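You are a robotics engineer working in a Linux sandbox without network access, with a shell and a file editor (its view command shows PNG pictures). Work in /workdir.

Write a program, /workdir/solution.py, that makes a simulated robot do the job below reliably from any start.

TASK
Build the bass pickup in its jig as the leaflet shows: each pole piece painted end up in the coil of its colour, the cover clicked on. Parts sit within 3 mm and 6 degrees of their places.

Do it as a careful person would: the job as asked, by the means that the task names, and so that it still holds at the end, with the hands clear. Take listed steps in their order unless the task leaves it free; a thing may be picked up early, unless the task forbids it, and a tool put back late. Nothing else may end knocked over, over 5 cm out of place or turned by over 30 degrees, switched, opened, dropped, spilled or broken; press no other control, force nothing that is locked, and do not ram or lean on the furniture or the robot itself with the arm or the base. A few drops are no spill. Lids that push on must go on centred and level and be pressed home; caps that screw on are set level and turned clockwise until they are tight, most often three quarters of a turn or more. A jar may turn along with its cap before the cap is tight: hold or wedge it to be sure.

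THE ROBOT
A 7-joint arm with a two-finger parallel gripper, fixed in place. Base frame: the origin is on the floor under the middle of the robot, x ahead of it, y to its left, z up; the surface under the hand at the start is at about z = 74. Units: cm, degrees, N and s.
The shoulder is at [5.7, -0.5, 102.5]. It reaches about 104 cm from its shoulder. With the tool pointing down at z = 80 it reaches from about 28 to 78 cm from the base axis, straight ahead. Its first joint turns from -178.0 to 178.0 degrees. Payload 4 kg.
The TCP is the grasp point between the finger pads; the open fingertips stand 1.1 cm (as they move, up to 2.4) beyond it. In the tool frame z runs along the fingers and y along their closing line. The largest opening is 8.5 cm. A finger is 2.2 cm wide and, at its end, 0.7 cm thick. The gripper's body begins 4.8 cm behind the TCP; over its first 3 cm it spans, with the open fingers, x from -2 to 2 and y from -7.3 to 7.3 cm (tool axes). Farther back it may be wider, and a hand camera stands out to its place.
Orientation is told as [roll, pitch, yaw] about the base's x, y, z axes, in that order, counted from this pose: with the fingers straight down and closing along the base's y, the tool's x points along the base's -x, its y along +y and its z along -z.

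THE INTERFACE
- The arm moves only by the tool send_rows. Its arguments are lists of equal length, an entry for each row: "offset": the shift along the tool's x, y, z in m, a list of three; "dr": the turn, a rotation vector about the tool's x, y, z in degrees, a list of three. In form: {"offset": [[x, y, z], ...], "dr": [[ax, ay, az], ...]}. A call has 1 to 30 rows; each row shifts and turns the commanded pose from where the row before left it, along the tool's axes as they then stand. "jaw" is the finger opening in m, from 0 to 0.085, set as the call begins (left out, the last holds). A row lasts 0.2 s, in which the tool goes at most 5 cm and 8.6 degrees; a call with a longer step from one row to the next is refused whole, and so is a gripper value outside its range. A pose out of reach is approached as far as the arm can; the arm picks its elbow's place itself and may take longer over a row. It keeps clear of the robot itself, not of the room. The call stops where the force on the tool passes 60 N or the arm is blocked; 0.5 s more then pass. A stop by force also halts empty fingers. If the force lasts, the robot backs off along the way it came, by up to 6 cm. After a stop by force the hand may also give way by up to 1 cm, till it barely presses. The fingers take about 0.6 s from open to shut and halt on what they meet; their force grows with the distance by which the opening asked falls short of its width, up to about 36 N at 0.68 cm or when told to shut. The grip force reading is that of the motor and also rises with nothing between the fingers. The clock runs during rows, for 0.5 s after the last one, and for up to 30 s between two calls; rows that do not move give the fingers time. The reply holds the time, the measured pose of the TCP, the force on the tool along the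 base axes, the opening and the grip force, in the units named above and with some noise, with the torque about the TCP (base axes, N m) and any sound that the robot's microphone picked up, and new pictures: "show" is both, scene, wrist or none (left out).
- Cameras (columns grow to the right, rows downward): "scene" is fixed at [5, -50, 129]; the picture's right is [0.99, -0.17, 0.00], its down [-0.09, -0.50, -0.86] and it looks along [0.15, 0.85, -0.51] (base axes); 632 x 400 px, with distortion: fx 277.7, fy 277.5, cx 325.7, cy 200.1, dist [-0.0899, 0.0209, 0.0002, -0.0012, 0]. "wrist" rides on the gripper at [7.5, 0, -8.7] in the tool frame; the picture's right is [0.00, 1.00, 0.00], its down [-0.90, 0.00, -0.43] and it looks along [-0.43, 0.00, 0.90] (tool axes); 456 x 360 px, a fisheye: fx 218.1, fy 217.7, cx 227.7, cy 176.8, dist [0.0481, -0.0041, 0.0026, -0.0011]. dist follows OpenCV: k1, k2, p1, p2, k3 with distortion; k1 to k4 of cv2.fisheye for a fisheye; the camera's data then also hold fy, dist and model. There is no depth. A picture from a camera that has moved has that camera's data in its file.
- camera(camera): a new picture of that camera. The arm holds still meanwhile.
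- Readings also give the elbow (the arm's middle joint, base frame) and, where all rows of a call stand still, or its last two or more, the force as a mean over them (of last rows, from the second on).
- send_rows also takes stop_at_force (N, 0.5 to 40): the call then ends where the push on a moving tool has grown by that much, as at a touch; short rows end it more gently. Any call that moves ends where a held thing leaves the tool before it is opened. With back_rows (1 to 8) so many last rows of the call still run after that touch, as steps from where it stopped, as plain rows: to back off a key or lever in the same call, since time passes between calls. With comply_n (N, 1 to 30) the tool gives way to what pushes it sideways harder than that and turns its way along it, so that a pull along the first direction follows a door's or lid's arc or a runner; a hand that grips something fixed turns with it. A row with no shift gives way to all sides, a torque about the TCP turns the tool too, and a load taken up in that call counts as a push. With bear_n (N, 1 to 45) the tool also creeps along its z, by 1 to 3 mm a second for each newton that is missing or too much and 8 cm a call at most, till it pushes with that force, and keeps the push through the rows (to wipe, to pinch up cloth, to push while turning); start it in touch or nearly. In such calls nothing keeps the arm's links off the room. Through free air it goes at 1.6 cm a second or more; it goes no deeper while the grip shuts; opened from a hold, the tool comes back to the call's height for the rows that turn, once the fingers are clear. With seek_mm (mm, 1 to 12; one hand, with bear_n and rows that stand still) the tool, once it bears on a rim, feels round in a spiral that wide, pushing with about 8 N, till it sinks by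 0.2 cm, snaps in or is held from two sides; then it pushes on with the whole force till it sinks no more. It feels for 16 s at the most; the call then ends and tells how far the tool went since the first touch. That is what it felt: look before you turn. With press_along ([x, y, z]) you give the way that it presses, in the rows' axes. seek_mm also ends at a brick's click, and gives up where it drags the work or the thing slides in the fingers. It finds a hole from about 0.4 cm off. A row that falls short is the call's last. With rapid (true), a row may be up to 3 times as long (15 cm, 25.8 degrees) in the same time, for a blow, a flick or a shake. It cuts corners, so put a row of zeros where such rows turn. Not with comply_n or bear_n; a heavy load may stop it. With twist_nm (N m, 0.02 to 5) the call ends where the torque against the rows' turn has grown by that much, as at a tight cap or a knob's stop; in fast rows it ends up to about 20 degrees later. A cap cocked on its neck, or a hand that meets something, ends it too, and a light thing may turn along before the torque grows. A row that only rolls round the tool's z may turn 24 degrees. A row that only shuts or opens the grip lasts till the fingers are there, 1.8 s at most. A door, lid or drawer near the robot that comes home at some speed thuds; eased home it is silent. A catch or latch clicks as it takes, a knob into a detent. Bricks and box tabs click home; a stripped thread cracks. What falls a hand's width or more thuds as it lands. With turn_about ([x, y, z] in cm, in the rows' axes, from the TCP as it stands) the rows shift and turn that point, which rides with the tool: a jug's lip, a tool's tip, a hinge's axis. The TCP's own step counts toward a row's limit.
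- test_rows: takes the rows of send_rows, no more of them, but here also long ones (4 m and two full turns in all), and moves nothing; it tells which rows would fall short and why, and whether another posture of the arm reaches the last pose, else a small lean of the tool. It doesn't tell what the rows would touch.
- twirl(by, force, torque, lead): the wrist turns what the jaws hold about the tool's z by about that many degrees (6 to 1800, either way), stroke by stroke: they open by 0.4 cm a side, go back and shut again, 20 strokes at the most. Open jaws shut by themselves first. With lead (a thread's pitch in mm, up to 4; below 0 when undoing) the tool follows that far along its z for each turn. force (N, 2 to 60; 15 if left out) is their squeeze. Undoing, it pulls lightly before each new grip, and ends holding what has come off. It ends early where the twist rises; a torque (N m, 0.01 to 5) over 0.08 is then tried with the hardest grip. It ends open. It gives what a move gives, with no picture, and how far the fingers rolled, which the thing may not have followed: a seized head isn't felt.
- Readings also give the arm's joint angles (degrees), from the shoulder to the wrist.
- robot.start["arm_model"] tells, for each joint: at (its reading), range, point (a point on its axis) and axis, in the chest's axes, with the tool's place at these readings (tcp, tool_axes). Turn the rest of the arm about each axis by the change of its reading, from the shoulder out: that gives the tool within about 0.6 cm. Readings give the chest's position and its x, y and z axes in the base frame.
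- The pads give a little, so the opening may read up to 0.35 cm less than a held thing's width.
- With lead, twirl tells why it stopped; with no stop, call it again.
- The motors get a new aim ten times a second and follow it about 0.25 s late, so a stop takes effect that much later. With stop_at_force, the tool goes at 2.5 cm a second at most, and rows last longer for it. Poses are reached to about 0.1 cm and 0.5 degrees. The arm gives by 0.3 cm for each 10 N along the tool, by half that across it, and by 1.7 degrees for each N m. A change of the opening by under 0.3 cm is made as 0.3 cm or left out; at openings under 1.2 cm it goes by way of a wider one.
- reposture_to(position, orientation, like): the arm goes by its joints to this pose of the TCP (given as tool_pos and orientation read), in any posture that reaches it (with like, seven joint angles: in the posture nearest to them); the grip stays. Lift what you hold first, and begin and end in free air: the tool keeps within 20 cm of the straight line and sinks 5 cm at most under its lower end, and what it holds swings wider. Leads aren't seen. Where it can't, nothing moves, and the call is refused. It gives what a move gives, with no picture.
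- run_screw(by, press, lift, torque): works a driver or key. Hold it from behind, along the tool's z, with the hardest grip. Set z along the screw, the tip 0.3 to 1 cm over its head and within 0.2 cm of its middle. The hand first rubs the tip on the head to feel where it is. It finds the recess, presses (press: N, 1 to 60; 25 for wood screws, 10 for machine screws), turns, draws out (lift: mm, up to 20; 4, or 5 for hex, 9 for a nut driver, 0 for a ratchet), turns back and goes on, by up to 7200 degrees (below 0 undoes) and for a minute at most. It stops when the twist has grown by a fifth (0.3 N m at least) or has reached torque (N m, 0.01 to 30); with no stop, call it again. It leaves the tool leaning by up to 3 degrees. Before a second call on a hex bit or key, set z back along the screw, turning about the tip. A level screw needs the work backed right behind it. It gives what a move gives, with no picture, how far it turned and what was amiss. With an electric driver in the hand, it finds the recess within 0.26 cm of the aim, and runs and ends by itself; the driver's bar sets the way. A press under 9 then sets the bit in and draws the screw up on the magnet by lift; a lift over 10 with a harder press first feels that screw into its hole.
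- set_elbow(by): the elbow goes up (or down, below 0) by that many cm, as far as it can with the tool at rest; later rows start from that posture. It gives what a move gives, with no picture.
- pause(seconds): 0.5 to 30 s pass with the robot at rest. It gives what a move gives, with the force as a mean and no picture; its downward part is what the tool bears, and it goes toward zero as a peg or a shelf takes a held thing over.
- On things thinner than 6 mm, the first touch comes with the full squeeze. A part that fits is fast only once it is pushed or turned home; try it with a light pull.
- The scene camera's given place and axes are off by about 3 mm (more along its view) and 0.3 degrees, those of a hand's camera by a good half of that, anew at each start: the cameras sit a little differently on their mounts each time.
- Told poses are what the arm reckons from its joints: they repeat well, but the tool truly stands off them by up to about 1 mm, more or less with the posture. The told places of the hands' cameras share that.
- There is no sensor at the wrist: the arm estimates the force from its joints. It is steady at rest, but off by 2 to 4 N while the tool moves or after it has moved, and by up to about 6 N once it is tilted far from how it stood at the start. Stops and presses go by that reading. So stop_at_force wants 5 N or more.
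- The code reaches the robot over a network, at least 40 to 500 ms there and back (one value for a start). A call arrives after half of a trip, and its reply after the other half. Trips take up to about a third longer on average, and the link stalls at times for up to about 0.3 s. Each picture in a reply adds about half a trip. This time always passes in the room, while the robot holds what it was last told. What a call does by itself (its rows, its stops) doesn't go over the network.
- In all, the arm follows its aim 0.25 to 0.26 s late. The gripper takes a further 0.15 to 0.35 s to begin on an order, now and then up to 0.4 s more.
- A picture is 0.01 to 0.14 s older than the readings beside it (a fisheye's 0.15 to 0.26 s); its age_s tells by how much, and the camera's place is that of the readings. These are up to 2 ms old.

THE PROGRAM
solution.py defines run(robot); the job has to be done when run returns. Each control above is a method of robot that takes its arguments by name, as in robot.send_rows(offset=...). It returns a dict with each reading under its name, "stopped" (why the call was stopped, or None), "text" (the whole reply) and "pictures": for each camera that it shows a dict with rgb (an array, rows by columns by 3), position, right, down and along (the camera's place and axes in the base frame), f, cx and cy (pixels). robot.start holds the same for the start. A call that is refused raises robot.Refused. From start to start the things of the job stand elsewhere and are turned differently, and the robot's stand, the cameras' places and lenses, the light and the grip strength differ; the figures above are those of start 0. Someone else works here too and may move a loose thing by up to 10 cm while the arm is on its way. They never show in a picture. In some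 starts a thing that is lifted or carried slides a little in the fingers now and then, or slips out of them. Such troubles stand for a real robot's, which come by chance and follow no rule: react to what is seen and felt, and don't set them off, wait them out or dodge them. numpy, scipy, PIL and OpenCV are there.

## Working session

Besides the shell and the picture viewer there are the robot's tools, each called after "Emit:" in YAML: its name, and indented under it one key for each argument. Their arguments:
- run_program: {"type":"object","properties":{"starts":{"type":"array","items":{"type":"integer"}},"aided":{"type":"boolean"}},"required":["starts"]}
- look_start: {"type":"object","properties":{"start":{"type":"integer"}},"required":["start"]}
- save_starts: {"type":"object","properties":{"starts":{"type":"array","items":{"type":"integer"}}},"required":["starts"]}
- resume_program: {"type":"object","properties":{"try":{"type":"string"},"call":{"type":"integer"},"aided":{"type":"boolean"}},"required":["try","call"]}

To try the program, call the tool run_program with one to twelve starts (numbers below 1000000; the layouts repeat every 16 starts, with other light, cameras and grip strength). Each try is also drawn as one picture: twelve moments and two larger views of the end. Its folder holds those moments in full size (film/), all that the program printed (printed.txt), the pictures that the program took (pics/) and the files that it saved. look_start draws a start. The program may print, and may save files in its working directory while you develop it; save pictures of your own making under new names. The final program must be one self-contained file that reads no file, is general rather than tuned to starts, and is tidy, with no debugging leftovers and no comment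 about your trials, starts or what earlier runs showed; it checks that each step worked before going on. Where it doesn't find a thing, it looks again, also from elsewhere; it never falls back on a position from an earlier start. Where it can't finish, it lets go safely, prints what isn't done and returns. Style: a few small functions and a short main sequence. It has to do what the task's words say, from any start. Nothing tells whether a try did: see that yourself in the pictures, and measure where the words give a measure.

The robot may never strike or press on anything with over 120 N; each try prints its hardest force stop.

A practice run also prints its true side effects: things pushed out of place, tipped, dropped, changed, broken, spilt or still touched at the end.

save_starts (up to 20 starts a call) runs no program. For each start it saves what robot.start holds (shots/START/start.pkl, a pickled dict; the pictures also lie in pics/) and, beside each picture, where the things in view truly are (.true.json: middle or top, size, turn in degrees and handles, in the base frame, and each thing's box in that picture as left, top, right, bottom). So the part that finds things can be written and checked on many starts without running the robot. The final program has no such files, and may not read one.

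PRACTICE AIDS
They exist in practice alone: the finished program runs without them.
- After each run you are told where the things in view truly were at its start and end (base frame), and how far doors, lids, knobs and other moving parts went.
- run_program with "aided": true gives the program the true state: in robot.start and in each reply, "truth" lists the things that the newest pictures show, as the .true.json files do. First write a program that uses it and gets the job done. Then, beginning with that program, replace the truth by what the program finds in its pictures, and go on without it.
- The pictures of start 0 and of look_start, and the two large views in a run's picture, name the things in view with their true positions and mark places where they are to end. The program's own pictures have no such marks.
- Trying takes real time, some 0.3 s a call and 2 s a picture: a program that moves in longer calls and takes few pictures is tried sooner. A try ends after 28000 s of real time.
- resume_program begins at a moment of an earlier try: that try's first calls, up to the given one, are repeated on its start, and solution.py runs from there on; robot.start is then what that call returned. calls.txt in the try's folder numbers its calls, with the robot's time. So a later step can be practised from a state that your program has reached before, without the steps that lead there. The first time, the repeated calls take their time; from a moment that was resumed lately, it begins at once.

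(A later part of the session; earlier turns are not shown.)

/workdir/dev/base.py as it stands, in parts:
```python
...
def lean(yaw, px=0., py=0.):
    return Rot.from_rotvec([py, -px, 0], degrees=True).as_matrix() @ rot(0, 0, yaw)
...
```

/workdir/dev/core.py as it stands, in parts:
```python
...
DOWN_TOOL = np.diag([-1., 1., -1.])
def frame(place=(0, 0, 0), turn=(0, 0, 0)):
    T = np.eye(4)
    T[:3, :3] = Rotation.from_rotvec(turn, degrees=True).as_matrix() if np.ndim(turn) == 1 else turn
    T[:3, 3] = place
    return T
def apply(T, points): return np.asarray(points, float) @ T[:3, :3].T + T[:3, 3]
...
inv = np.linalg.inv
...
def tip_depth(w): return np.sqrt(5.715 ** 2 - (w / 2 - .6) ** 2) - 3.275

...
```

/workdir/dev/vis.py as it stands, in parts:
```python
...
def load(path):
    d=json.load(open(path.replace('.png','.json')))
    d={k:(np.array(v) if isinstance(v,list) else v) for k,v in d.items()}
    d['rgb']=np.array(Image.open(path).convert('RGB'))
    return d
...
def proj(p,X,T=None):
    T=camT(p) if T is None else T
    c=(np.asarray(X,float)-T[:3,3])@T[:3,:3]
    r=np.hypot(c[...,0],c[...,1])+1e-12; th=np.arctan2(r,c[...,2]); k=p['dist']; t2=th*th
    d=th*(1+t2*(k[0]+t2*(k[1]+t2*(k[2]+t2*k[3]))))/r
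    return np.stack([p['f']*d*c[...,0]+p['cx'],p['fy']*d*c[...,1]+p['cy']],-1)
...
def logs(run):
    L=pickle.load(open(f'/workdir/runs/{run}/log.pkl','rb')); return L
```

```bash
cd /workdir; diff <(cat dev/core.py) solution.py; cat dev/showlog.py; cat dev/mont.py; nproc; free -g; python3 -c "import cv2, scipy, numpy; print(cv2.__version__, scipy.__version__, numpy.__version__)"
```

```text
56a57,84
> SH=np.array([6,0,102.48])
> def reachable(T): return np.linalg.norm(apply(T,(0,0,-30.95))-SH)<72.3
> def facing(point, spot, yaw=180., lean=0.):
>     out=(point-SH)[:2]; out=out/np.linalg.norm(out)
>     for l in np.arange(lean,46,2):
>         T=hand(point,yaw,out*l)@frame(-np.array(spot,float))
>         if reachable(T): break
>     return T
> def run(robot):
>     import io,contextlib
>     a = Arm(robot); tr={}
>     def see(T,tag):
>         with contextlib.redirect_stdout(io.StringIO()): r=a.move(T,rest=2,show='wrist')
>         r['tag']=tag
>         if r['stopped']: print(tag,r['stopped'])
>         for t in r['truth']:
>             if 'pole p' not in t['name']: tr[t['name']]=t
>     try:
>         for y in (0,25,-25): see(hand((57,y,94),180,(20,0)),'survey')
>         for n in ('blue pickup coil','red pickup coil','pickup cover'):
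>             t=tr[n]; c=np.array(t['centre'])+[0,0,t['size'][2]/2]; y=np.radians(t['yaw']); ac=np.array([-np.sin(y),np.cos(y),0])
>             for s in (-4,4): see(facing(c+s*ac,(5,0,7)),n)
>         c=np.array(tr['pickup base plate']['centre']); c[2]=76.9
>         see(facing(c,(6.5,0,5.5),90),'plate'); see(facing(c,(6.5,0,5.5),180),'plate')
>         c=np.array(tr['pole rack']['centre']); c[2]=76.9
>         for yaw,x in ((90,1.5),(90,7.5),(270,7.5),(270,1.5),(180,4)): see(facing(c,(x,0,6),yaw),'rack')
>     finally:
>         pickle.dump(a.log, open('log.pkl','wb'))
import sys; sys.path.insert(0,'/workdir/dev')
from vis import *
from PIL import ImageDraw
run=sys.argv[1]; idx=[int(i) for i in sys.argv[2].split(',')]
crop=tuple(map(int,sys.argv[3].split(','))) if len(sys.argv)>3 else (0,0,456,360)
sc=float(sys.argv[4]) if len(sys.argv)>4 else 1; cols=int(sys.argv[5]) if len(sys.argv)>5 else 4
L=logs(run); ims=[]
for i in idx:
    a=L[i]['pictures']['wrist']['rgb']; a=(255*(a/255.)**.8).astype(np.uint8)
    im=Image.fromarray(a).crop(crop); im=im.resize((int(im.width*sc),int(im.height*sc)),Image.BICUBIC).rotate(180); ImageDraw.Draw(im).text((3,3),str(i),fill=(255,255,0)); ims.append(im)
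w,h=ims[0].size; M=Image.new('RGB',(w*cols,h*((len(ims)+cols-1)//cols)))
for k,im in enumerate(ims): M.paste(im,((k%cols)*w,(k//cols)*h))
M.save('/tmp/m1.png')
import sys
from PIL import Image, ImageDraw
def mont(files, out, cols=3, scale=1.0, flip=False, crop=None):
    ims=[Image.open(f).convert('RGB') for f in files]
    if crop: ims=[i.crop(crop) for i in ims]
    if flip: ims=[i.rotate(180) for i in ims]
    ims=[i.resize((int(i.width*scale),int(i.height*scale)),Image.LANCZOS) for i in ims]
    w=max(i.width for i in ims); h=max(i.height for i in ims)
    M=Image.new('RGB',(w*cols,h*((len(ims)+cols-1)//cols)))
    for k,im in enumerate(ims):
        ImageDraw.Draw(im).text((3,3),files[k].split('/')[-1],fill=(255,255,0))
        M.paste(im,((k%cols)*w,(k//cols)*h))
    M.save(out)
if __name__=='__main__':
    import argparse
    p=argparse.ArgumentParser(); p.add_argument('files',nargs='+'); p.add_argument('-o',default='/tmp/m.png'); p.add_argument('-c',type=int,default=3); p.add_argument('-s',type=float,default=1); p.add_argument('-f',action='store_true'); p.add_argument('-x',default=None)
    a=p.parse_args(); mont(a.files,a.o,a.c,a.s,a.f,tuple(map(int,a.x.split(','))) if a.x else None)
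2
               total        used        free      shared  buff/cache   available
Mem:               3           0           3           0           0           3
Swap:              0           0           0
4.12.0 1.16.1 2.3.5
```

```bash
cd /workdir; python3 dev/showlog.py 008_start18 0,1,2,3,4,5,6,7,8,9,10,11,12,13,14,16 0,0,456,360 0.8 4; python3 - <<'E'
import sys; sys.path.insert(0,'dev')
from vis import *
L=logs('008_start18')
for t in L[2]['truth']: print(t)
print(L[2]['text'])
print({k:v for k,v in L[2]['pictures']['wrist'].items() if k!='rgb'})
print(L[0].keys())
E
```

```text
{'name': 'red pickup coil', 'centre': [54.9, -8.6, 75.1], 'size': [8.2, 2.1, 1.4], 'yaw': -140.0, 'tilt': 27, 'foot_top_z': [74.0, 76.2]}
{'name': 'red tipped pole piece', 'centre': [63.0, 30.0, 75.8], 'size': [1.0, 1.0, 2.1], 'yaw': -90.0, 'tilt': 0, 'foot_top_z': [74.8, 76.9]}
{'name': 'red tipped pole piece', 'centre': [63.0, 18.0, 75.8], 'size': [1.0, 1.0, 2.1], 'yaw': -90.0, 'tilt': 0, 'foot_top_z': [74.8, 76.9]}
{'name': 'red tipped pole piece', 'centre': [69.0, 26.0, 75.8], 'size': [1.0, 1.0, 2.1], 'yaw': -90.0, 'tilt': 0, 'foot_top_z': [74.8, 76.9]}
{'name': 'red tipped pole piece', 'centre': [69.0, 22.0, 75.8], 'size': [1.0, 1.0, 2.1], 'yaw': -90.0, 'tilt': 0, 'foot_top_z': [74.8, 76.9]}
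{'name': 'blue pickup coil', 'centre': [73.0, -16.9, 75.5], 'size': [8.2, 2.1, 1.4], 'yaw': 139.0, 'tilt': 0, 'foot_top_z': [74.8, 76.2]}
{'name': 'blue tipped pole piece', 'centre': [63.0, 26.0, 75.8], 'size': [1.0, 1.0, 2.1], 'yaw': -90.0, 'tilt': 0, 'foot_top_z': [74.8, 76.9]}
{'name': 'blue tipped pole piece', 'centre': [63.0, 22.0, 75.8], 'size': [1.0, 1.0, 2.1], 'yaw': -90.0, 'tilt': 0, 'foot_top_z': [74.8, 76.9]}
{'name': 'blue tipped pole piece', 'centre': [69.0, 30.0, 75.8], 'size': [1.0, 1.0, 2.1], 'yaw': -90.0, 'tilt': 0, 'foot_top_z': [74.8, 76.9]}
{'name': 'blue tipped pole piece', 'centre': [69.0, 18.0, 75.8], 'size': [1.0, 1.0, 2.1], 'yaw': -90.0, 'tilt': 0, 'foot_top_z': [74.8, 76.9]}
{'name': 'pickup cover', 'centre': [66.0, -9.3, 75.5], 'size': [9.1, 5.1, 1.7], 'yaw': 179.0, 'tilt': 16, 'foot_top_z': [74.0, 77.0]}
{'name': 'pole rack', 'centre': [66.0, 24.0, 74.7], 'size': [17.0, 12.0, 1.5], 'yaw': -90.0, 'tilt': 0, 'foot_top_z': [74.0, 75.5]}
{'name': 'pickup base plate', 'centre': [66.0, 3.0, 77.2], 'size': [9.6, 5.6, 1.3], 'yaw': -90.0, 'tilt': 0, 'foot_top_z': [76.6, 77.9]}
{'name': 'pickup jig', 'centre': [66.0, 3.0, 75.6], 'size': [16.0, 11.0, 3.3], 'yaw': -90.0, 'tilt': 0, 'foot_top_z': [74.0, 77.3]}
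{'name': 't-shirt', 'centre': [64.8, 50.5, 75.1], 'corners': [[81.2, 36.4, 75.2], [81.0, 64.7, 75.0], [49.1, 64.3, 76.6], [48.9, 36.8, 74.7]], 'top_z': 77.3, 'own_corners': [[80.5, 55.1, 74.9], [80.5, 45.9, 75.0], [70.3, 40.5, 75.0], [70.3, 60.6, 75.0]], 'lies_open': 0.29, 'neck': [83.1, 50.5, 74.2]}
{'name': 'pickup leaflet', 'centre': [90.8, 4.4, 87.3], 'size': [42.0, 19.3, 26.5], 'yaw': -95.0, 'tilt': 0, 'foot_top_z': [74.0, 100.5]}
time: 9.0
tool_pos: [56.95, 25.04, 93.99]
orientation: [0.2, 19.9, -179.8]
ft_force: [-1.0, 1.1, 0.3]
mean force: [-0.96, 1.16, 0.16]
moment: [-0.12, -0.2, -0.05]
width: 8.5
finger_force: 0.0
joint angles: [59.1, 33.7, 43.3, 92.7, -20.4, 44.1, -11.8]
elbow: [18.79, 20.0, 137.2]
joints allow a turn about the tool's z of: [200.0, -250.0]
chest position: [0.0, 0.01, 102.46]
chest axes: [[1.0, 0.0, 0.0], [0.0, 1.0, 0.0], [0.0, 0.0, 1.0]]
{'position': array([ 61.02,  25.02, 104.76]), 'right': array([ 0.004 , -1.    ,  0.0019]), 'down': array([-0.9953, -0.0038,  0.0965]), 'along': array([-0.0965, -0.0023, -0.9953]), 'f': 218.1, 'cx': 227.7, 'cy': 176.8, 'fy': 217.7, 'dist': array([ 0.0481, -0.0041,  0.0026, -0.0011]), 'model': 'fisheye', 'age_s': 0.176}
dict_keys(['stopped', 'text', 'time', 'tool_pos', 'orientation', 'ft_force', 'moment', 'width', 'finger_force', 'joint angles', 'elbow', 'chest position', 'chest axes', 'truth', 'pictures', 'arm_model'])
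```

View /tmp/m1.png

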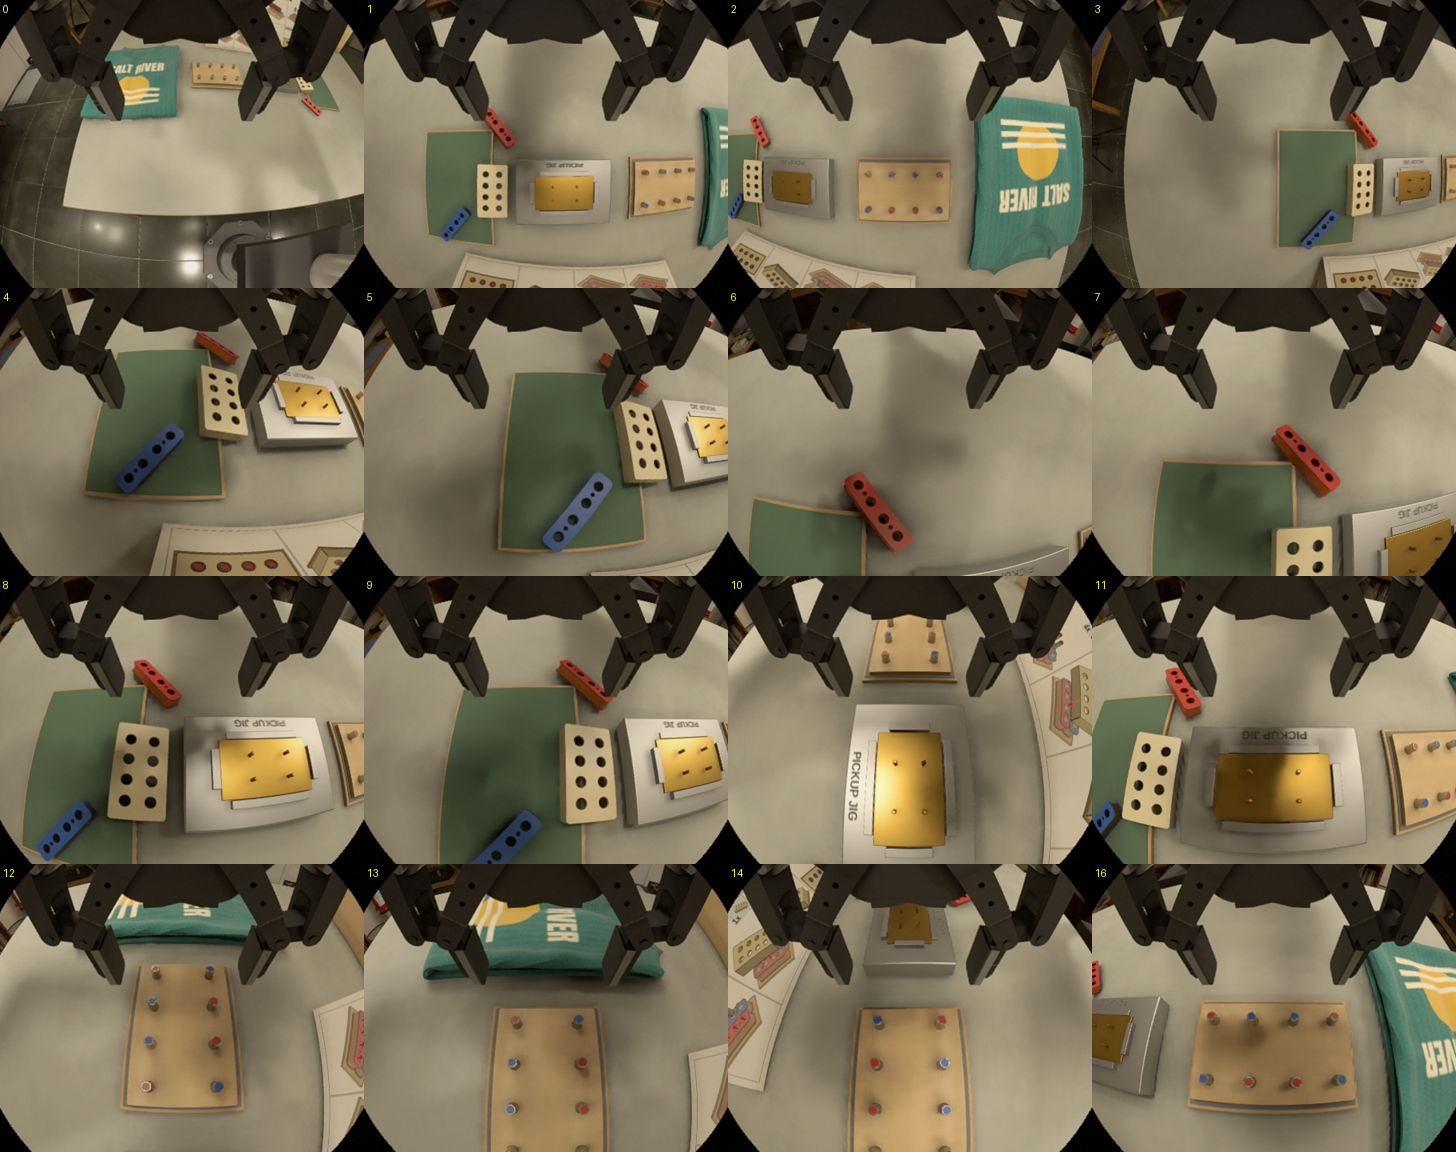

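View /workdir/start0/pics/000_scene.png

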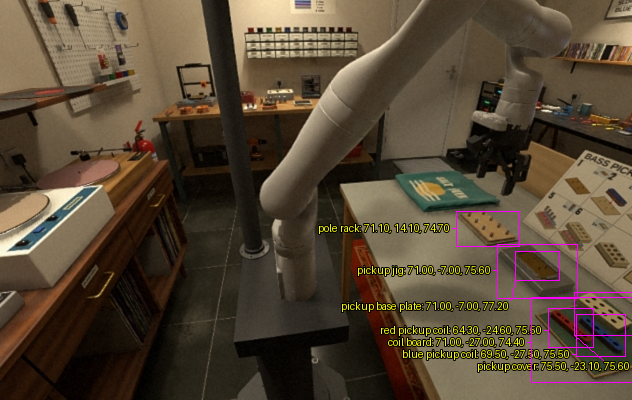

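```bash
cd /workdir; cat > dev/allshow.py <<'E'
import sys,glob; sys.path.insert(0,'/workdir/dev')
from vis import *
from PIL import ImageDraw
i=int(sys.argv[1]); crop=tuple(map(int,sys.argv[2].split(','))); sc=float(sys.argv[3]); cols=4
runs=sorted(glob.glob('/workdir/runs/00[89]_*')); ims=[]
for r in runs:
    L=logs(r.split('/')[-1])
    im=Image.fromarray(L[i]['pictures']['wrist']['rgb']).crop(crop); im=im.resize((int(im.width*sc),int(im.height*sc)),Image.BICUBIC).rotate(180); ImageDraw.Draw(im).text((3,3),r[-2:],fill=(255,255,0)); ims.append(im)
w,h=ims[0].size; M=Image.new('RGB',(w*cols,h*((len(ims)+cols-1)//cols)))
for k,im in enumerate(ims): M.paste(im,((k%cols)*w,(k//cols)*h))
M.save('/tmp/m1.png')
E
python3 dev/allshow.py 1 0,0,456,270 0.9
```

```text
(no output)
```

View /tmp/m1.png

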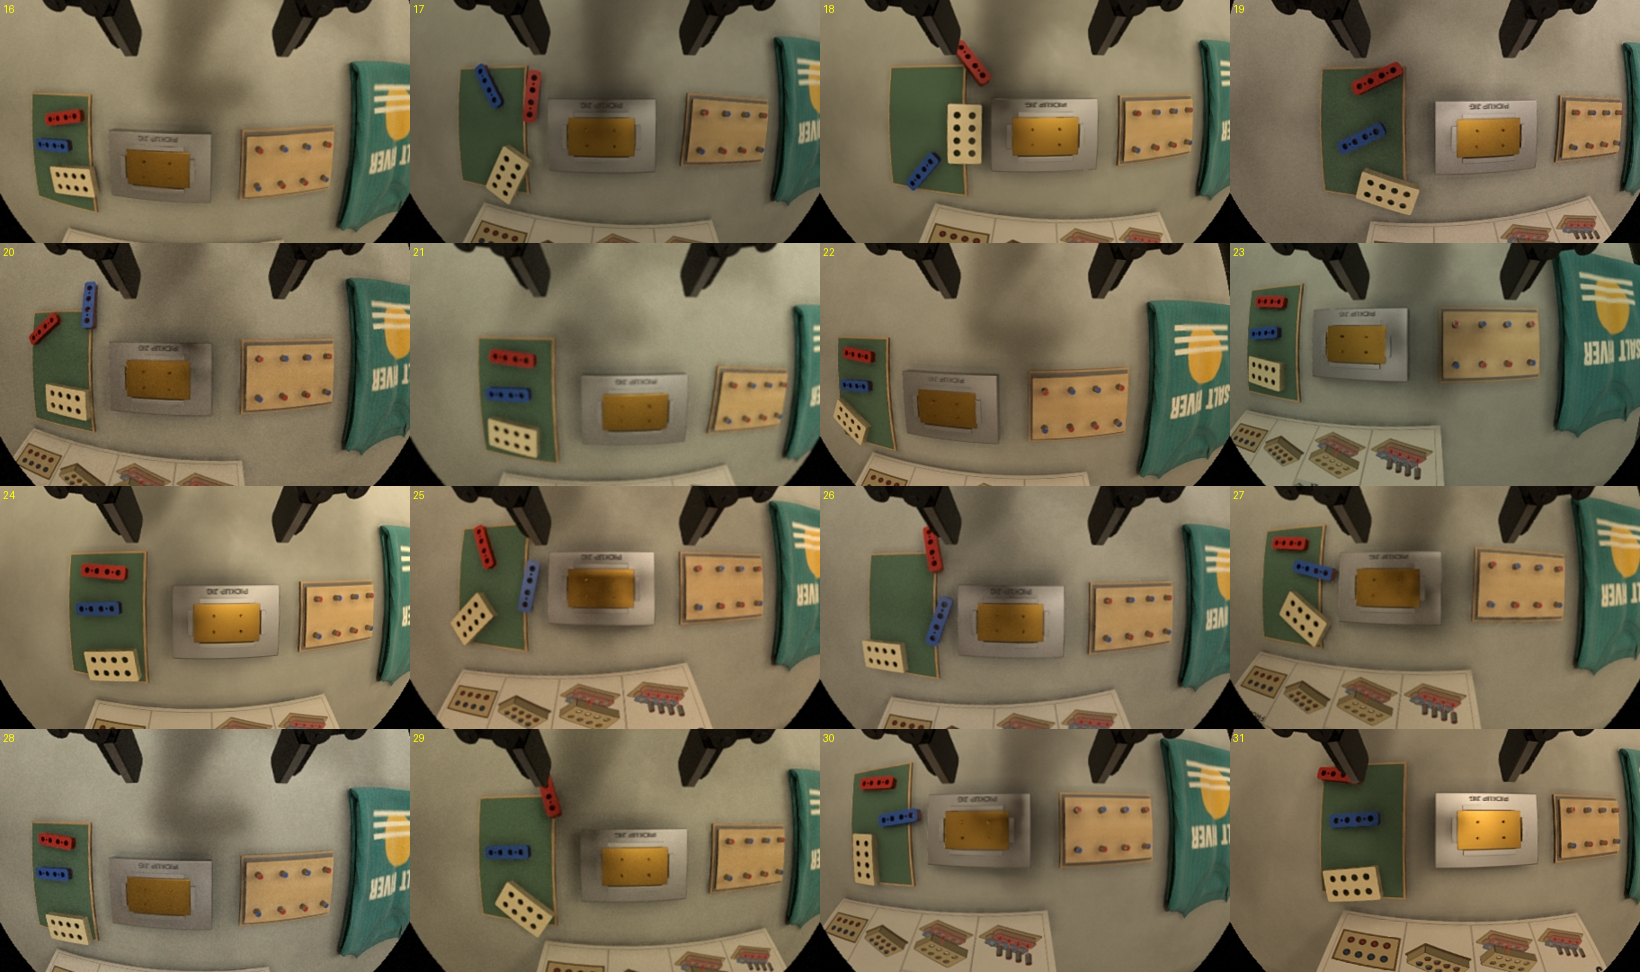

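```bash
cd /workdir; ls runs/006_start7 runs/006_start7/pics | head -70 | tr '\n' ' '; cat runs/006_start7/calls.txt | cut -c1-150 | head -24; python3 dev/showlog.py 008_start17 6,7 128,60,328,260 3 2; cp /tmp/m1.png /tmp/m2.png
```

```text
runs/006_start7: calls.txt film film.png log.pkl pics printed.txt solution.py  runs/006_start7/pics: 000_scene.json 000_scene.png 000_wrist.json 000_wrist.png 007_wrist.json 007_wrist.png 010_wrist.json 010_wrist.png 011_wrist.json 011_wrist.png 014_wrist.json 014_wrist.png 015_wrist.json 015_wrist.png 017_wrist.json 017_wrist.png 018_wrist.json 018_wrist.png 023_wrist.json 023_wrist.png 025_wrist.json 025_wrist.png 029_wrist.json 029_wrist.png 032_wrist.json 032_wrist.png 033_wrist.json 033_wrist.png 036_wrist.json 036_wrist.png 037_wrist.json 037_wrist.png 039_wrist.json 039_wrist.png 040_wrist.json 040_wrist.png 045_wrist.json 045_wrist.png 047_wrist.json 047_wrist.png 051_wrist.json 051_wrist.png 054_wrist.json 054_wrist.png 057_wrist.json 057_wrist.png 059_wrist.json 059_wrist.png 061_wrist.json 061_wrist.png 062_wrist.json 062_wrist.png 063_wrist.json 063_wrist.png 070_wrist.json 070_wrist.png 073_wrist.json 073_wrist.png 075_wrist.json 075_wrist.png 1 3.2 s send_rows
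2 4.2 s send_rows
3 8.3 s send_rows
4 9.3 s send_rows
5 11.1 s send_rows
6 12.5 s send_rows
7 14.3 s send_rows
8 16.3 s send_rows
9 18.6 s send_rows
10 21.4 s send_rows
11 23.2 s send_rows
12 27.0 s send_rows
13 28.9 s send_rows
14 30.1 s send_rows
15 32.3 s send_rows
16 38.3 s send_rows
17 42.0 s send_rows
18 43.1 s send_rows
19 44.9 s send_rows
20 45.9 s send_rows
21 47.7 s send_rows
22 49.1 s send_rows
23 50.9 s send_rows
24 52.9 s send_rows
```

```bash
cd /workdir; cat > /tmp/a.py <<'E'
import sys; sys.path.insert(0,'/workdir/dev')
from vis import *
from core import *
from itertools import product
L=logs('006_start7')
def boxes(w):
    t=tip_depth(w); h=w/2
    out=[]
    for s in (1,-1):
        out+=[((-1.1,1.1),(s*h,s*(h+.7)),(t-3.8,t)),((-.8,.8),(s*h,s*(h+1.3)),(t-3.8,t-.8)),((-1.95,1.95),(s*(h-.3),s*(h+3.3)),(-6,t-4.1))]
    return out+[((-3.75,3.75),(-4.3,4.3),(-8,-6.5))]
ims=[]
for i in (11,14,15,17,18,36,37,40,45):
    r=L[i]; p=r['pictures']['wrist']; im=(255*(p['rgb']/255.)**.7).astype(np.uint8).copy()
    T=frame(r['tool_pos'], Rotation.from_euler('xyz', r['orientation'], degrees=True).as_matrix() @ DOWN_TOOL)
    im=cv2.resize(im,None,fx=2,fy=2,interpolation=cv2.INTER_CUBIC)
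    for b in boxes(r['width']):
        uv=proj(p,apply(T,list(product(*b))))*2+.5
        cv2.polylines(im,[cv2.convexHull(uv.astype(np.int32))],True,(0,255,255),1)
    ims.append(im[200:720,176:736][::-1,::-1]); print(i,r['width'],r['tool_pos'])
Image.fromarray(np.vstack([np.hstack(ims[k:k+3]) for k in (0,3,6)])).resize((1400,1300)).save('/tmp/m1.png')
E
python3 /tmp/a.py
```

```text
11 2.08 [62.17, -12.04, 81.53]
14 3.04 [62.18, -12.01, 81.99]Traceback (most recent call last):
  File "/tmp/a.py", line 14, in <module>
    r=L[i]; p=r['pictures']['wrist']; im=(255*(p['rgb']/255.)**.7).astype(np.uint8).copy()
              ~~~~~~~~~~~~~^^^^^^^^^
KeyError: 'wrist'
```

View /tmp/m1.png

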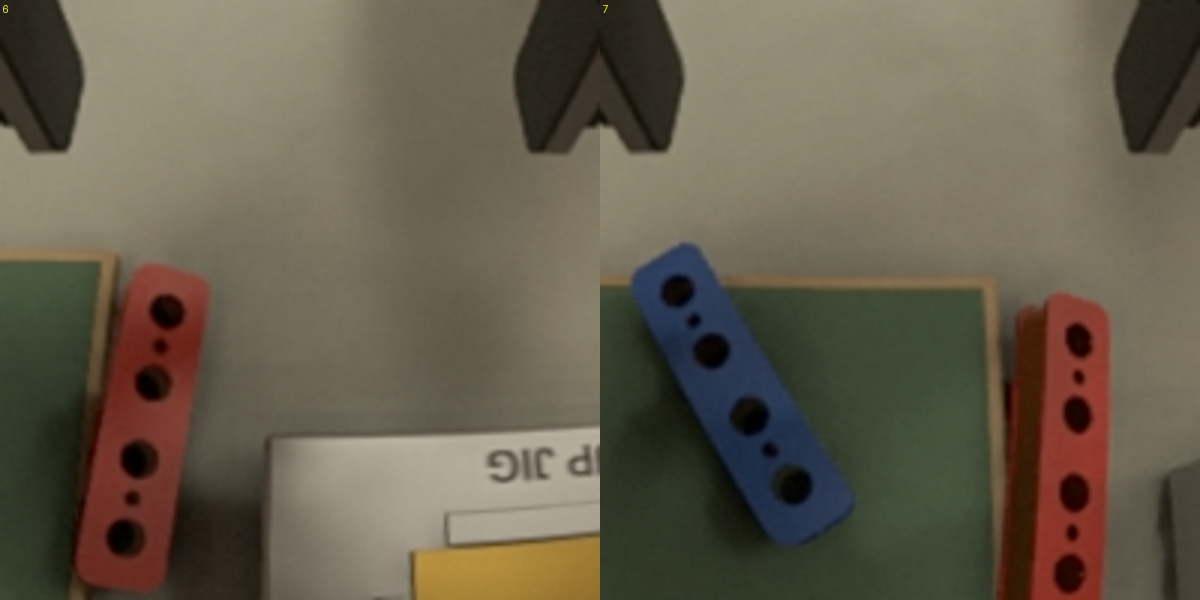

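View /tmp/m2.png

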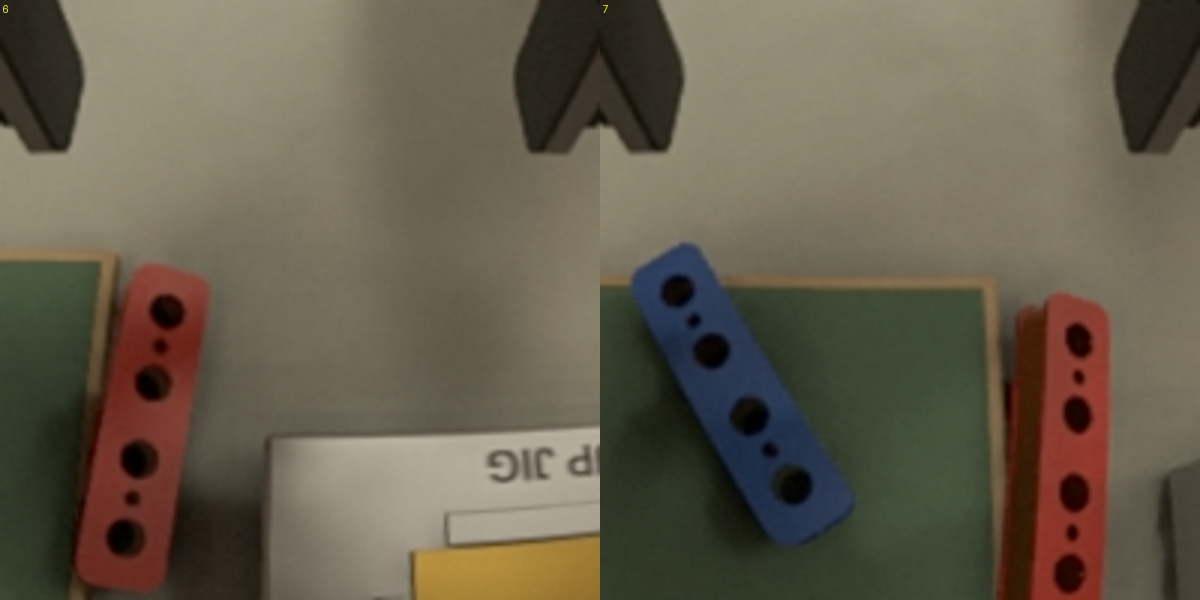

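```bash
cd /workdir; python3 - <<'E'
import sys; sys.path.insert(0,'/workdir/dev')
from vis import *
L=logs('006_start7')
print([(i,r['width'],r['tool_pos'][2]) for i,r in enumerate(L) if 'wrist' in r.get('pictures',{})])
E
sed -i 's/for i in (11,14,15,17,18,36,37,40,45):/for i in [i for i,r in enumerate(L) if "wrist" in r.get("pictures",{})][1:18:2]:/; s/; print(i,r\[.width.\],r\[.tool_pos.\])//' /tmp/a.py; python3 /tmp/a.py
```

```text
[(0, 8.53, 108.44), (6, 3.4, 79.43), (8, 2.08, 77.91), (9, 2.08, 82.95), (11, 2.08, 81.53), (12, 2.08, 80.69), (13, 3.04, 80.7), (14, 3.04, 81.99), (17, 0.0, 80.69), (19, 8.53, 81.92), (22, 3.44, 79.5), (24, 2.08, 77.96), (25, 2.08, 83.02), (27, 2.08, 81.46), (28, 2.08, 80.71), (29, 3.04, 80.66), (30, 3.04, 81.92), (33, 0.0, 80.7), (35, 8.48, 81.9), (38, 2.16, 79.99), (40, 0.96, 78.54), (42, 0.96, 83.43), (44, 0.96, 82.23), (45, 0.96, 81.99), (46, 1.8, 81.99), (47, 1.8, 83.02), (52, 4.96, 83.99), (54, 2.16, 80.05), (56, 0.96, 78.66), (58, 0.96, 83.5), (60, 0.96, 82.25), (61, 0.96, 82.14), (62, 1.8, 82.14), (63, 1.8, 82.99), (67, 4.96, 83.87), (69, 2.16, 79.92), (71, 0.96, 78.52), (73, 0.96, 83.36), (75, 0.96, 82.14), (76, 0.96, 81.34), (77, 1.8, 81.34), (78, 1.8, 82.82), (82, 5.04, 83.98)]
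```

View /tmp/m1.png

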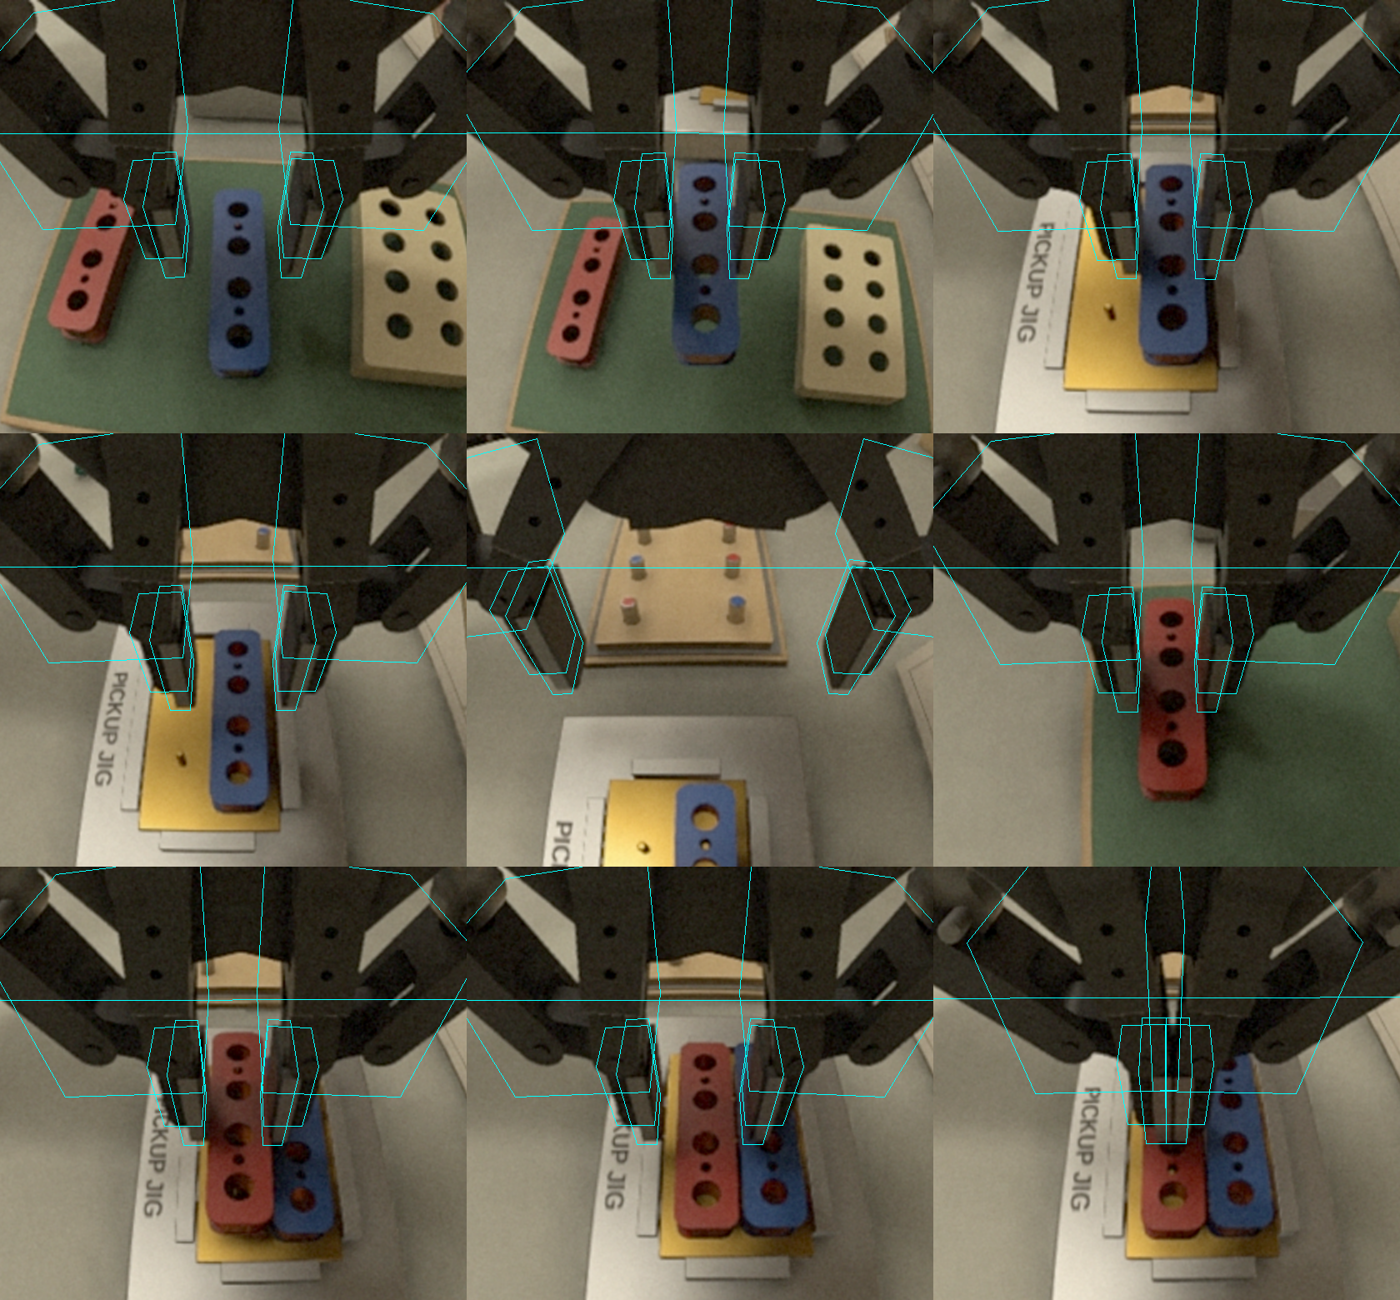

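```bash
cd /workdir; cat > dev/p1.py <<'E'
"""Build a bass pickup in its jig: two coils, eight pole pieces, the cover.

Lengths are in cm and angles in degrees. A pose is a 4 x 4 matrix. A part's frame lies in the
middle of its top face, with x along the part and z up.
"""
from collections import namedtuple
from itertools import product

import cv2
import numpy as np
from numpy.linalg import inv, norm
from scipy.ndimage import gaussian_filter1d, map_coordinates
from scipy.optimize import least_squares
from scipy.spatial.transform import Rotation

# tone: weights of red, green and blue under which the top face is brighter than what adjoins it.
Part = namedtuple('Part', 'name size corner holes tone')
RED, BLUE, BRIGHT, BRASS = (1, -1.5, .5), (0, -1, 1), (.5, .5, 0), (.5, .5, -1)
POLE_X, PIN_X, ROW_Y = (-2.88, -.96, .96, 2.88), (-1.92, 1.92), 1.135
COIL_HOLES = [(x, 0, .465) for x in POLE_X] + [(x, 0, .175) for x in PIN_X]
BLUE_COIL = Part('blue coil', (8.2, 2.12, 1.4), .5, COIL_HOLES, BLUE)
RED_COIL = Part('red coil', (8.2, 2.12, 1.4), .5, COIL_HOLES, RED)
COVER = Part('cover', (9.1, 5.1, 1.7), .4, [(x, y, .52) for x in POLE_X for y in (-ROW_Y, ROW_Y)], BRIGHT)
PLATE = Part('base plate', (9.6, 5.6, .3), .1, [], BRASS)
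RACK = Part('pole rack', (17, 12, 1.5), .1, [], BRASS)
BLUE_POLE = Part('blue pole', (.7, .7, 2.1), .35, [], BLUE)
RED_POLE = Part('red pole', (.7, .7, 2.1), .35, [], RED)
TABLE = 74.
TOOL_DOWN = np.diag([-1., 1., -1.])


# Geometry

def frame(place=(0, 0, 0), turn=(0, 0, 0)):
    """The pose with this origin and this rotation vector or matrix."""
    pose = np.eye(4)
    pose[:3, :3] = turn if np.ndim(turn) == 2 else Rotation.from_rotvec(turn, degrees=True).as_matrix()
    pose[:3, 3] = place
    return pose


def apply(pose, points):
    return np.asarray(points, float) @ pose[:3, :3].T + pose[:3, 3]


def turn_of(pose):
    return Rotation.from_matrix(pose[:3, :3]).as_rotvec(degrees=True)


def hand(place, yaw, lean=(0, 0)):
    """The tool pointing down, turned by yaw and leaning toward the base's (x, y)."""
    return frame(place, (lean[1], -lean[0], 0)) @ frame(turn=(0, 0, yaw)) @ frame(turn=TOOL_DOWN)


def tool_pose(reply):
    turn = Rotation.from_euler('xyz', reply['orientation'], degrees=True).as_matrix()
    return frame(reply['tool_pos'], turn @ TOOL_DOWN)


def tip_depth(opening):
    """How far the fingertips stand beyond the TCP; the fingers swing on parallel links."""
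    return np.sqrt(5.715 ** 2 - (opening / 2 - .6) ** 2) - 3.275


def finger_boxes(opening):
    """The x, y and z spans, in the tool frame, of each finger's pad, backing and linkage."""
    tip, side = tip_depth(opening), opening / 2
    one = [((-1.1, 1.1), (side, side + .7), (tip - 3.8, tip)),
           ((-.9, .9), (side, side + 1.3), (tip - 3.8, tip - .8)),
           ((-1.6, 1.6), (side, side + 3.3), (-6, tip - 4.1))]
    return [(x, (sign * y[0], sign * y[1]), z) for x, y, z in one for sign in (1, -1)]


def face_depth(part, x, y):
    """How far these points lie inside the outline of the part's top face."""
    a, b = abs(x) - part.size[0] / 2 + part.corner, abs(y) - part.size[1] / 2 + part.corner
    return part.corner - np.hypot(np.maximum(a, 0), np.maximum(b, 0)) - np.minimum(np.maximum(a, b), 0)


def rims(part):
    """Points on the edges of the top face, and the directions in which they leave that face."""
    length, width = part.size[:2]
    found = []
    for sign in (1, -1):
        found += [(x, sign * width / 2, 0, sign) for x in np.arange(.15, length / 2 - part.corner, .3) for x in (x, -x)]
        found += [(sign * length / 2, y, sign, 0) for y in np.arange(.1, width / 2 - part.corner, .2) for y in (y, -y)]
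    circles = [(x, y, r, -1) for x, y, r in part.holes] or [(0, 0, part.corner, 1)] * (not found)
    for x, y, r, sign in circles:
        for a in np.linspace(0, 2 * np.pi, 20 if r > .3 else 8, endpoint=False):
            found.append((x + r * np.cos(a), y + r * np.sin(a), sign * np.cos(a), sign * np.sin(a)))
    found = np.insert(found, [2, 4], 0, axis=1)
    return found[:, :3], found[:, 3:]


# Seeing

class Shot:
    """A picture of the hand camera, with the table's colour made a neutral 1."""

    def __init__(self, reply, white, mount):
        self.lens = reply['pictures']['wrist']
        self.rgb = (self.lens['rgb'] / white).astype(np.float32)
        self.told = frame(self.lens['position'], np.column_stack([self.lens[k] for k in ('right', 'down', 'along')]))
        self.camera = self.told @ mount
        self.tool = tool_pose(reply)
        rows, columns = np.indices(self.rgb.shape[:2])
        self.free = np.float32((np.hypot(columns - self.lens['cx'], rows - self.lens['cy']) < 1.05 * self.lens['f'])
                               & (rows < self.lens['cy'] + .57 * self.lens['f']))
        for box in finger_boxes(reply['width']):
            corners = self.project(apply(self.tool, list(product(*box))))
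            cv2.fillConvexPoly(self.free, cv2.convexHull(np.int32(corners.round())), 0)

    def project(self, points, camera=None):
        seen = apply(inv(self.camera if camera is None else camera), points)
        radius = np.hypot(seen[..., 0], seen[..., 1]) + 1e-9
        angle = np.arctan2(radius, seen[..., 2])
        scale = angle * np.polyval([*self.lens['dist'][3::-1], 1], angle ** 2) / radius
        return seen[..., :2] * scale[..., None] * (self.lens['f'], self.lens['fy']) + (self.lens['cx'], self.lens['cy'])

    def sees(self, pixels):
        return map_coordinates(self.free, pixels[..., ::-1].T, order=1).T > .99

    def flatten(self, tone, plane, half, step):
        """A tone as it lies on a plane: values, where they are seen, and their places on the plane."""
        ticks = np.arange(-half, half + step / 2, step)
        places = np.stack(np.broadcast_arrays(ticks[:, None], ticks, 0.), -1)
        pixels = self.project(apply(plane, places))
        values = cv2.remap(self.rgb @ np.float32(tone), np.float32(pixels), None, cv2.INTER_LINEAR)
        return values, self.sees(pixels), places

    def edges(self, tone, points, outward, up, reach):
        """Where the tone falls most steeply near each point: pixels, normals and steepness."""
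        pixels = self.project(points)
        along = self.project(points + .01 * np.cross(up, outward)) - pixels
        normals = along[:, ::-1] * (1, -1) / norm(along, axis=1)[:, None]
        normals *= np.sign(((self.project(points + .01 * outward) - pixels) * normals).sum(1))[:, None]
        steps = np.arange(-reach - 1, reach + 1.1, .25)
        line = pixels[:, None] + steps[:, None] * normals[:, None]
        profile = map_coordinates(self.rgb @ np.float32(tone), line[..., ::-1].T, order=3, mode='nearest').T
        fall = -4 * gaussian_filter1d(profile, 2.5, order=1, mode='nearest')
        peak = 4 + fall[:, 4:-4].argmax(1)
        a, b, c = (fall[np.arange(len(peak)), peak + k] for k in (-1, 0, 1))
        found = pixels + (steps[peak] + np.clip((a - c) / np.minimum(a - 2 * b + c, -1e-9), -2, 2) / 8)[:, None] * normals
        return found, normals, b * (b >= np.maximum(a, c)), self.sees(pixels) & self.sees(found)


def matches(shot, part, plane, reach, yaws=range(0, 180, 5)):
    """How well the part's top face matches the picture at places on a plane, and at which yaw."""
    margin = 0 if part is COVER else .4 + part.size[1] / 8
    step = min(part.size[1] / 10, .4)
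    span = round((np.hypot(*part.size[:2]) / 2 + margin) / step)
    tone, seen, places = shot.flatten(part.tone, plane, reach + span * step, step)
    tone = np.float32(np.maximum(tone, 0) * seen)
    x, y = np.mgrid[-span:span + 1, -span:span + 1] * step
    scores = []
    for yaw in np.radians(yaws):
        u, v = x * np.cos(yaw) + y * np.sin(yaw), y * np.cos(yaw) - x * np.sin(yaw)
        depth = face_depth(part, u, v)
        window = np.float32(depth > -margin)
        window /= window.sum()
        for hx, hy, r in part.holes:
            depth = np.minimum(depth, np.hypot(u - hx, v - hy) - r)
        model = np.clip(depth / step / 2 + .5, 0, 1)
        model -= (model * window).sum()
        model /= np.sqrt((model ** 2 * window).sum())
        match, mean, square = (cv2.matchTemplate(a, np.float32(b), cv2.TM_CCORR)
                               for a, b in ((tone, model * window), (tone, window), (tone ** 2, window)))
        scores.append(match / np.sqrt(np.maximum(square - mean ** 2, 0) + .05 ** 2))
    return np.max(scores, 0), places[span:-span, span:-span], np.array(yaws)[np.argmax(scores, 0)]


def search(shot, part, plane, reach, limit=np.inf, **options):
    """The part's likeliest pose on a plane, short of x = limit, and its score from 0 to 1."""
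    scores, places, yaws = matches(shot, part, plane, reach, **options)
    scores[apply(plane, places)[..., 0] > limit] = 0
    best = np.unravel_index(scores.argmax(), scores.shape)
    return plane @ frame(places[best], (0, 0, yaws[best])), scores[best]


def fit(shots, part, guess, spread):
    """The pose that lays the part's edges on those seen, and the share of them that agree.

    spread tells how far the guess may be off: along and about the part's x, y and z.
    """
    points, outward = rims(part)
    change = np.zeros(6)

    def pose(change):
        return guess @ frame(change[:3] * spread[:3], change[3:] * spread[3:])

    def misses(change):
        placed = apply(pose(change), points)
        return np.concatenate([((shot.project(placed) - found) * normals).sum(1)
                               for shot, (found, normals, _, _) in zip(shots, edges)])

    for reach in (4, 3, 2, 2):
        now = pose(change)
        edges = [shot.edges(part.tone, apply(now, points), outward @ now[:3, :3].T, now[:3, 2], reach) for shot in shots]
        steep, seen = (np.concatenate([edge[k] for edge in edges]) for k in (2, 3))
        weights = seen * np.clip(steep / .04, 0, 1)
        change = least_squares(lambda c: np.r_[weights * np.arctan(misses(c) * 2 / reach) * reach, c], change).x
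    agree = (abs(misses(change)) < .8) & (weights > .3)
    return pose(change), agree.sum() / max(seen.sum(), len(seen) / 2)
E
cat > dev/t1.py <<'E'
import sys,glob,pickle,time; sys.path.insert(0,'/workdir/dev')
from p1 import *
np.set_printoptions(precision=2,suppress=True,linewidth=200)
NAMES={'blue coil':'blue pickup coil','red coil':'red pickup coil','cover':'pickup cover','base plate':'pickup base plate','pole rack':'pole rack'}
def runs():
    for r in sorted(glob.glob('/workdir/runs/00[89]_*')):
        L=pickle.load(open(r+'/log.pkl','rb'))
        tr={}
        for x in L:
            for t in x['truth']:
                if 'pole p' not in t['name']: tr.setdefault(t['name'],t)
        white=np.median(L[1]['pictures']['wrist']['rgb'][40:300,60:400].reshape(-1,3),0)
        yield int(r[-2:]),L,tr,white
def yaw(T): return np.degrees(np.arctan2(T[1,0],T[0,0]))
def dy(a,b): return (a-b+90)%180-90
if __name__=='__main__':
  for n,L,tr,white in runs():
    S=[Shot(x,white,np.eye(4)) for x in L[1:4]]; out=f'{n} {white}'
    t0=time.time()
    for part,z in ((PLATE,76.9),(RACK,75.3),(BLUE_COIL,76.1),(RED_COIL,76.1),(COVER,76.4)):
        t=tr[NAMES[part.name]]; lim=np.inf if part is PLATE else tr['pickup jig']['centre'][0]+13
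        out+=' | '+part.name[:4]
        for s in S:
            T,sc=search(s,part,frame((*s.camera[:2,3],z)),24,lim)
            e=norm(T[:2,3]-t['centre'][:2])
            out+=f' {sc*100:.0f}'+('*' if e<1.2 and abs(dy(yaw(T),t['yaw']))<8 else ' ')
    print(out,f'{time.time()-t0:.0f}s')
E
python3 dev/t1.py
```

```text
16 [129. 115.  84.] | base 95* 81  95* | pole 80* 80* 38  | blue 46  38  93* | red  71* 30  95* | cove 87* 39  79* 2s
17 [100.  90.  70.] | base 93* 81  95* | pole 81* 83* 38  | blue 93* 31  95* | red  92* 24  72* | cove 86* 36  73* 2s
18 [127. 112.  85.] | base 93* 92* 70  | pole 80* 80* 35  | blue 92* 32  94* | red  77* 24  54* | cove 76* 39  46* 2s
19 [122. 108.  88.] | base 96* 92* 81  | pole 41  82* 33  | blue 90* 35  94* | red  94* 26  95* | cove 78* 40  73* 2s
20 [116. 104.  81.] | base 95* 80  95* | pole 82* 83* 42  | blue 87* 27  93* | red  53  26  93* | cove 75* 43  77* 2s
21 [129. 120.  94.] | base 95* 93* 77  | pole 78* 84* 42  | blue 91* 31  89* | red  90* 28  95* | cove 89* 37  79* 2s
22 [119. 106.  79.] | base 93* 82  94* | pole 80* 80* 38  | blue 39  29  95* | red  29  29  93* | cove 36  38  85* 2s
23 [106. 101.  81.] | base 96* 75  94* | pole 79* 81* 40  | blue 44  27  92* | red  25  28  93* | cove 37  35  77* 2s
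24 [138. 121.  92.] | base 93* 92* 79  | pole 82* 82* 38  | blue 94* 27  94* | red  94* 24  96* | cove 77* 37  72* 1s
25 [131. 113.  85.] | base 91* 78  92* | pole 80* 79* 37  | blue 92* 33  86* | red  89* 23  93* | cove 51  39  85* 1s
26 [122. 109.  86.] | base 92* 80  93* | pole 80* 80* 37  | blue 92* 32  86* | red  72* 24  86* | cove 49  40  88* 1s
27 [113. 100.  78.] | base 94* 79  96* | pole 83* 83* 43  | blue 94* 24  94* | red  50  27  91* | cove 83* 34  85* 1s
28 [129. 120.  97.] | base 94* 82  93* | pole 78* 80* 38  | blue 47  34  95* | red  50  29  91* | cove 53  38  84* 1s
29 [122. 109.  80.] | base 93* 94* 75  | pole 79* 80* 35  | blue 92* 34  95* | red  58  24  65  | cove 84* 38  74* 1s
30 [117. 104.  81.] | base 96* 79  95* | pole 80* 81* 39  | blue 92* 29  90* | red  49  27  95* | cove 39  36  73* 1s
31 [126. 110.  82.] | base 96* 94* 78  | pole 44  81* 37  | blue 93* 47  96* | red  58* 27  71  | cove 80* 37  83* 1s
```

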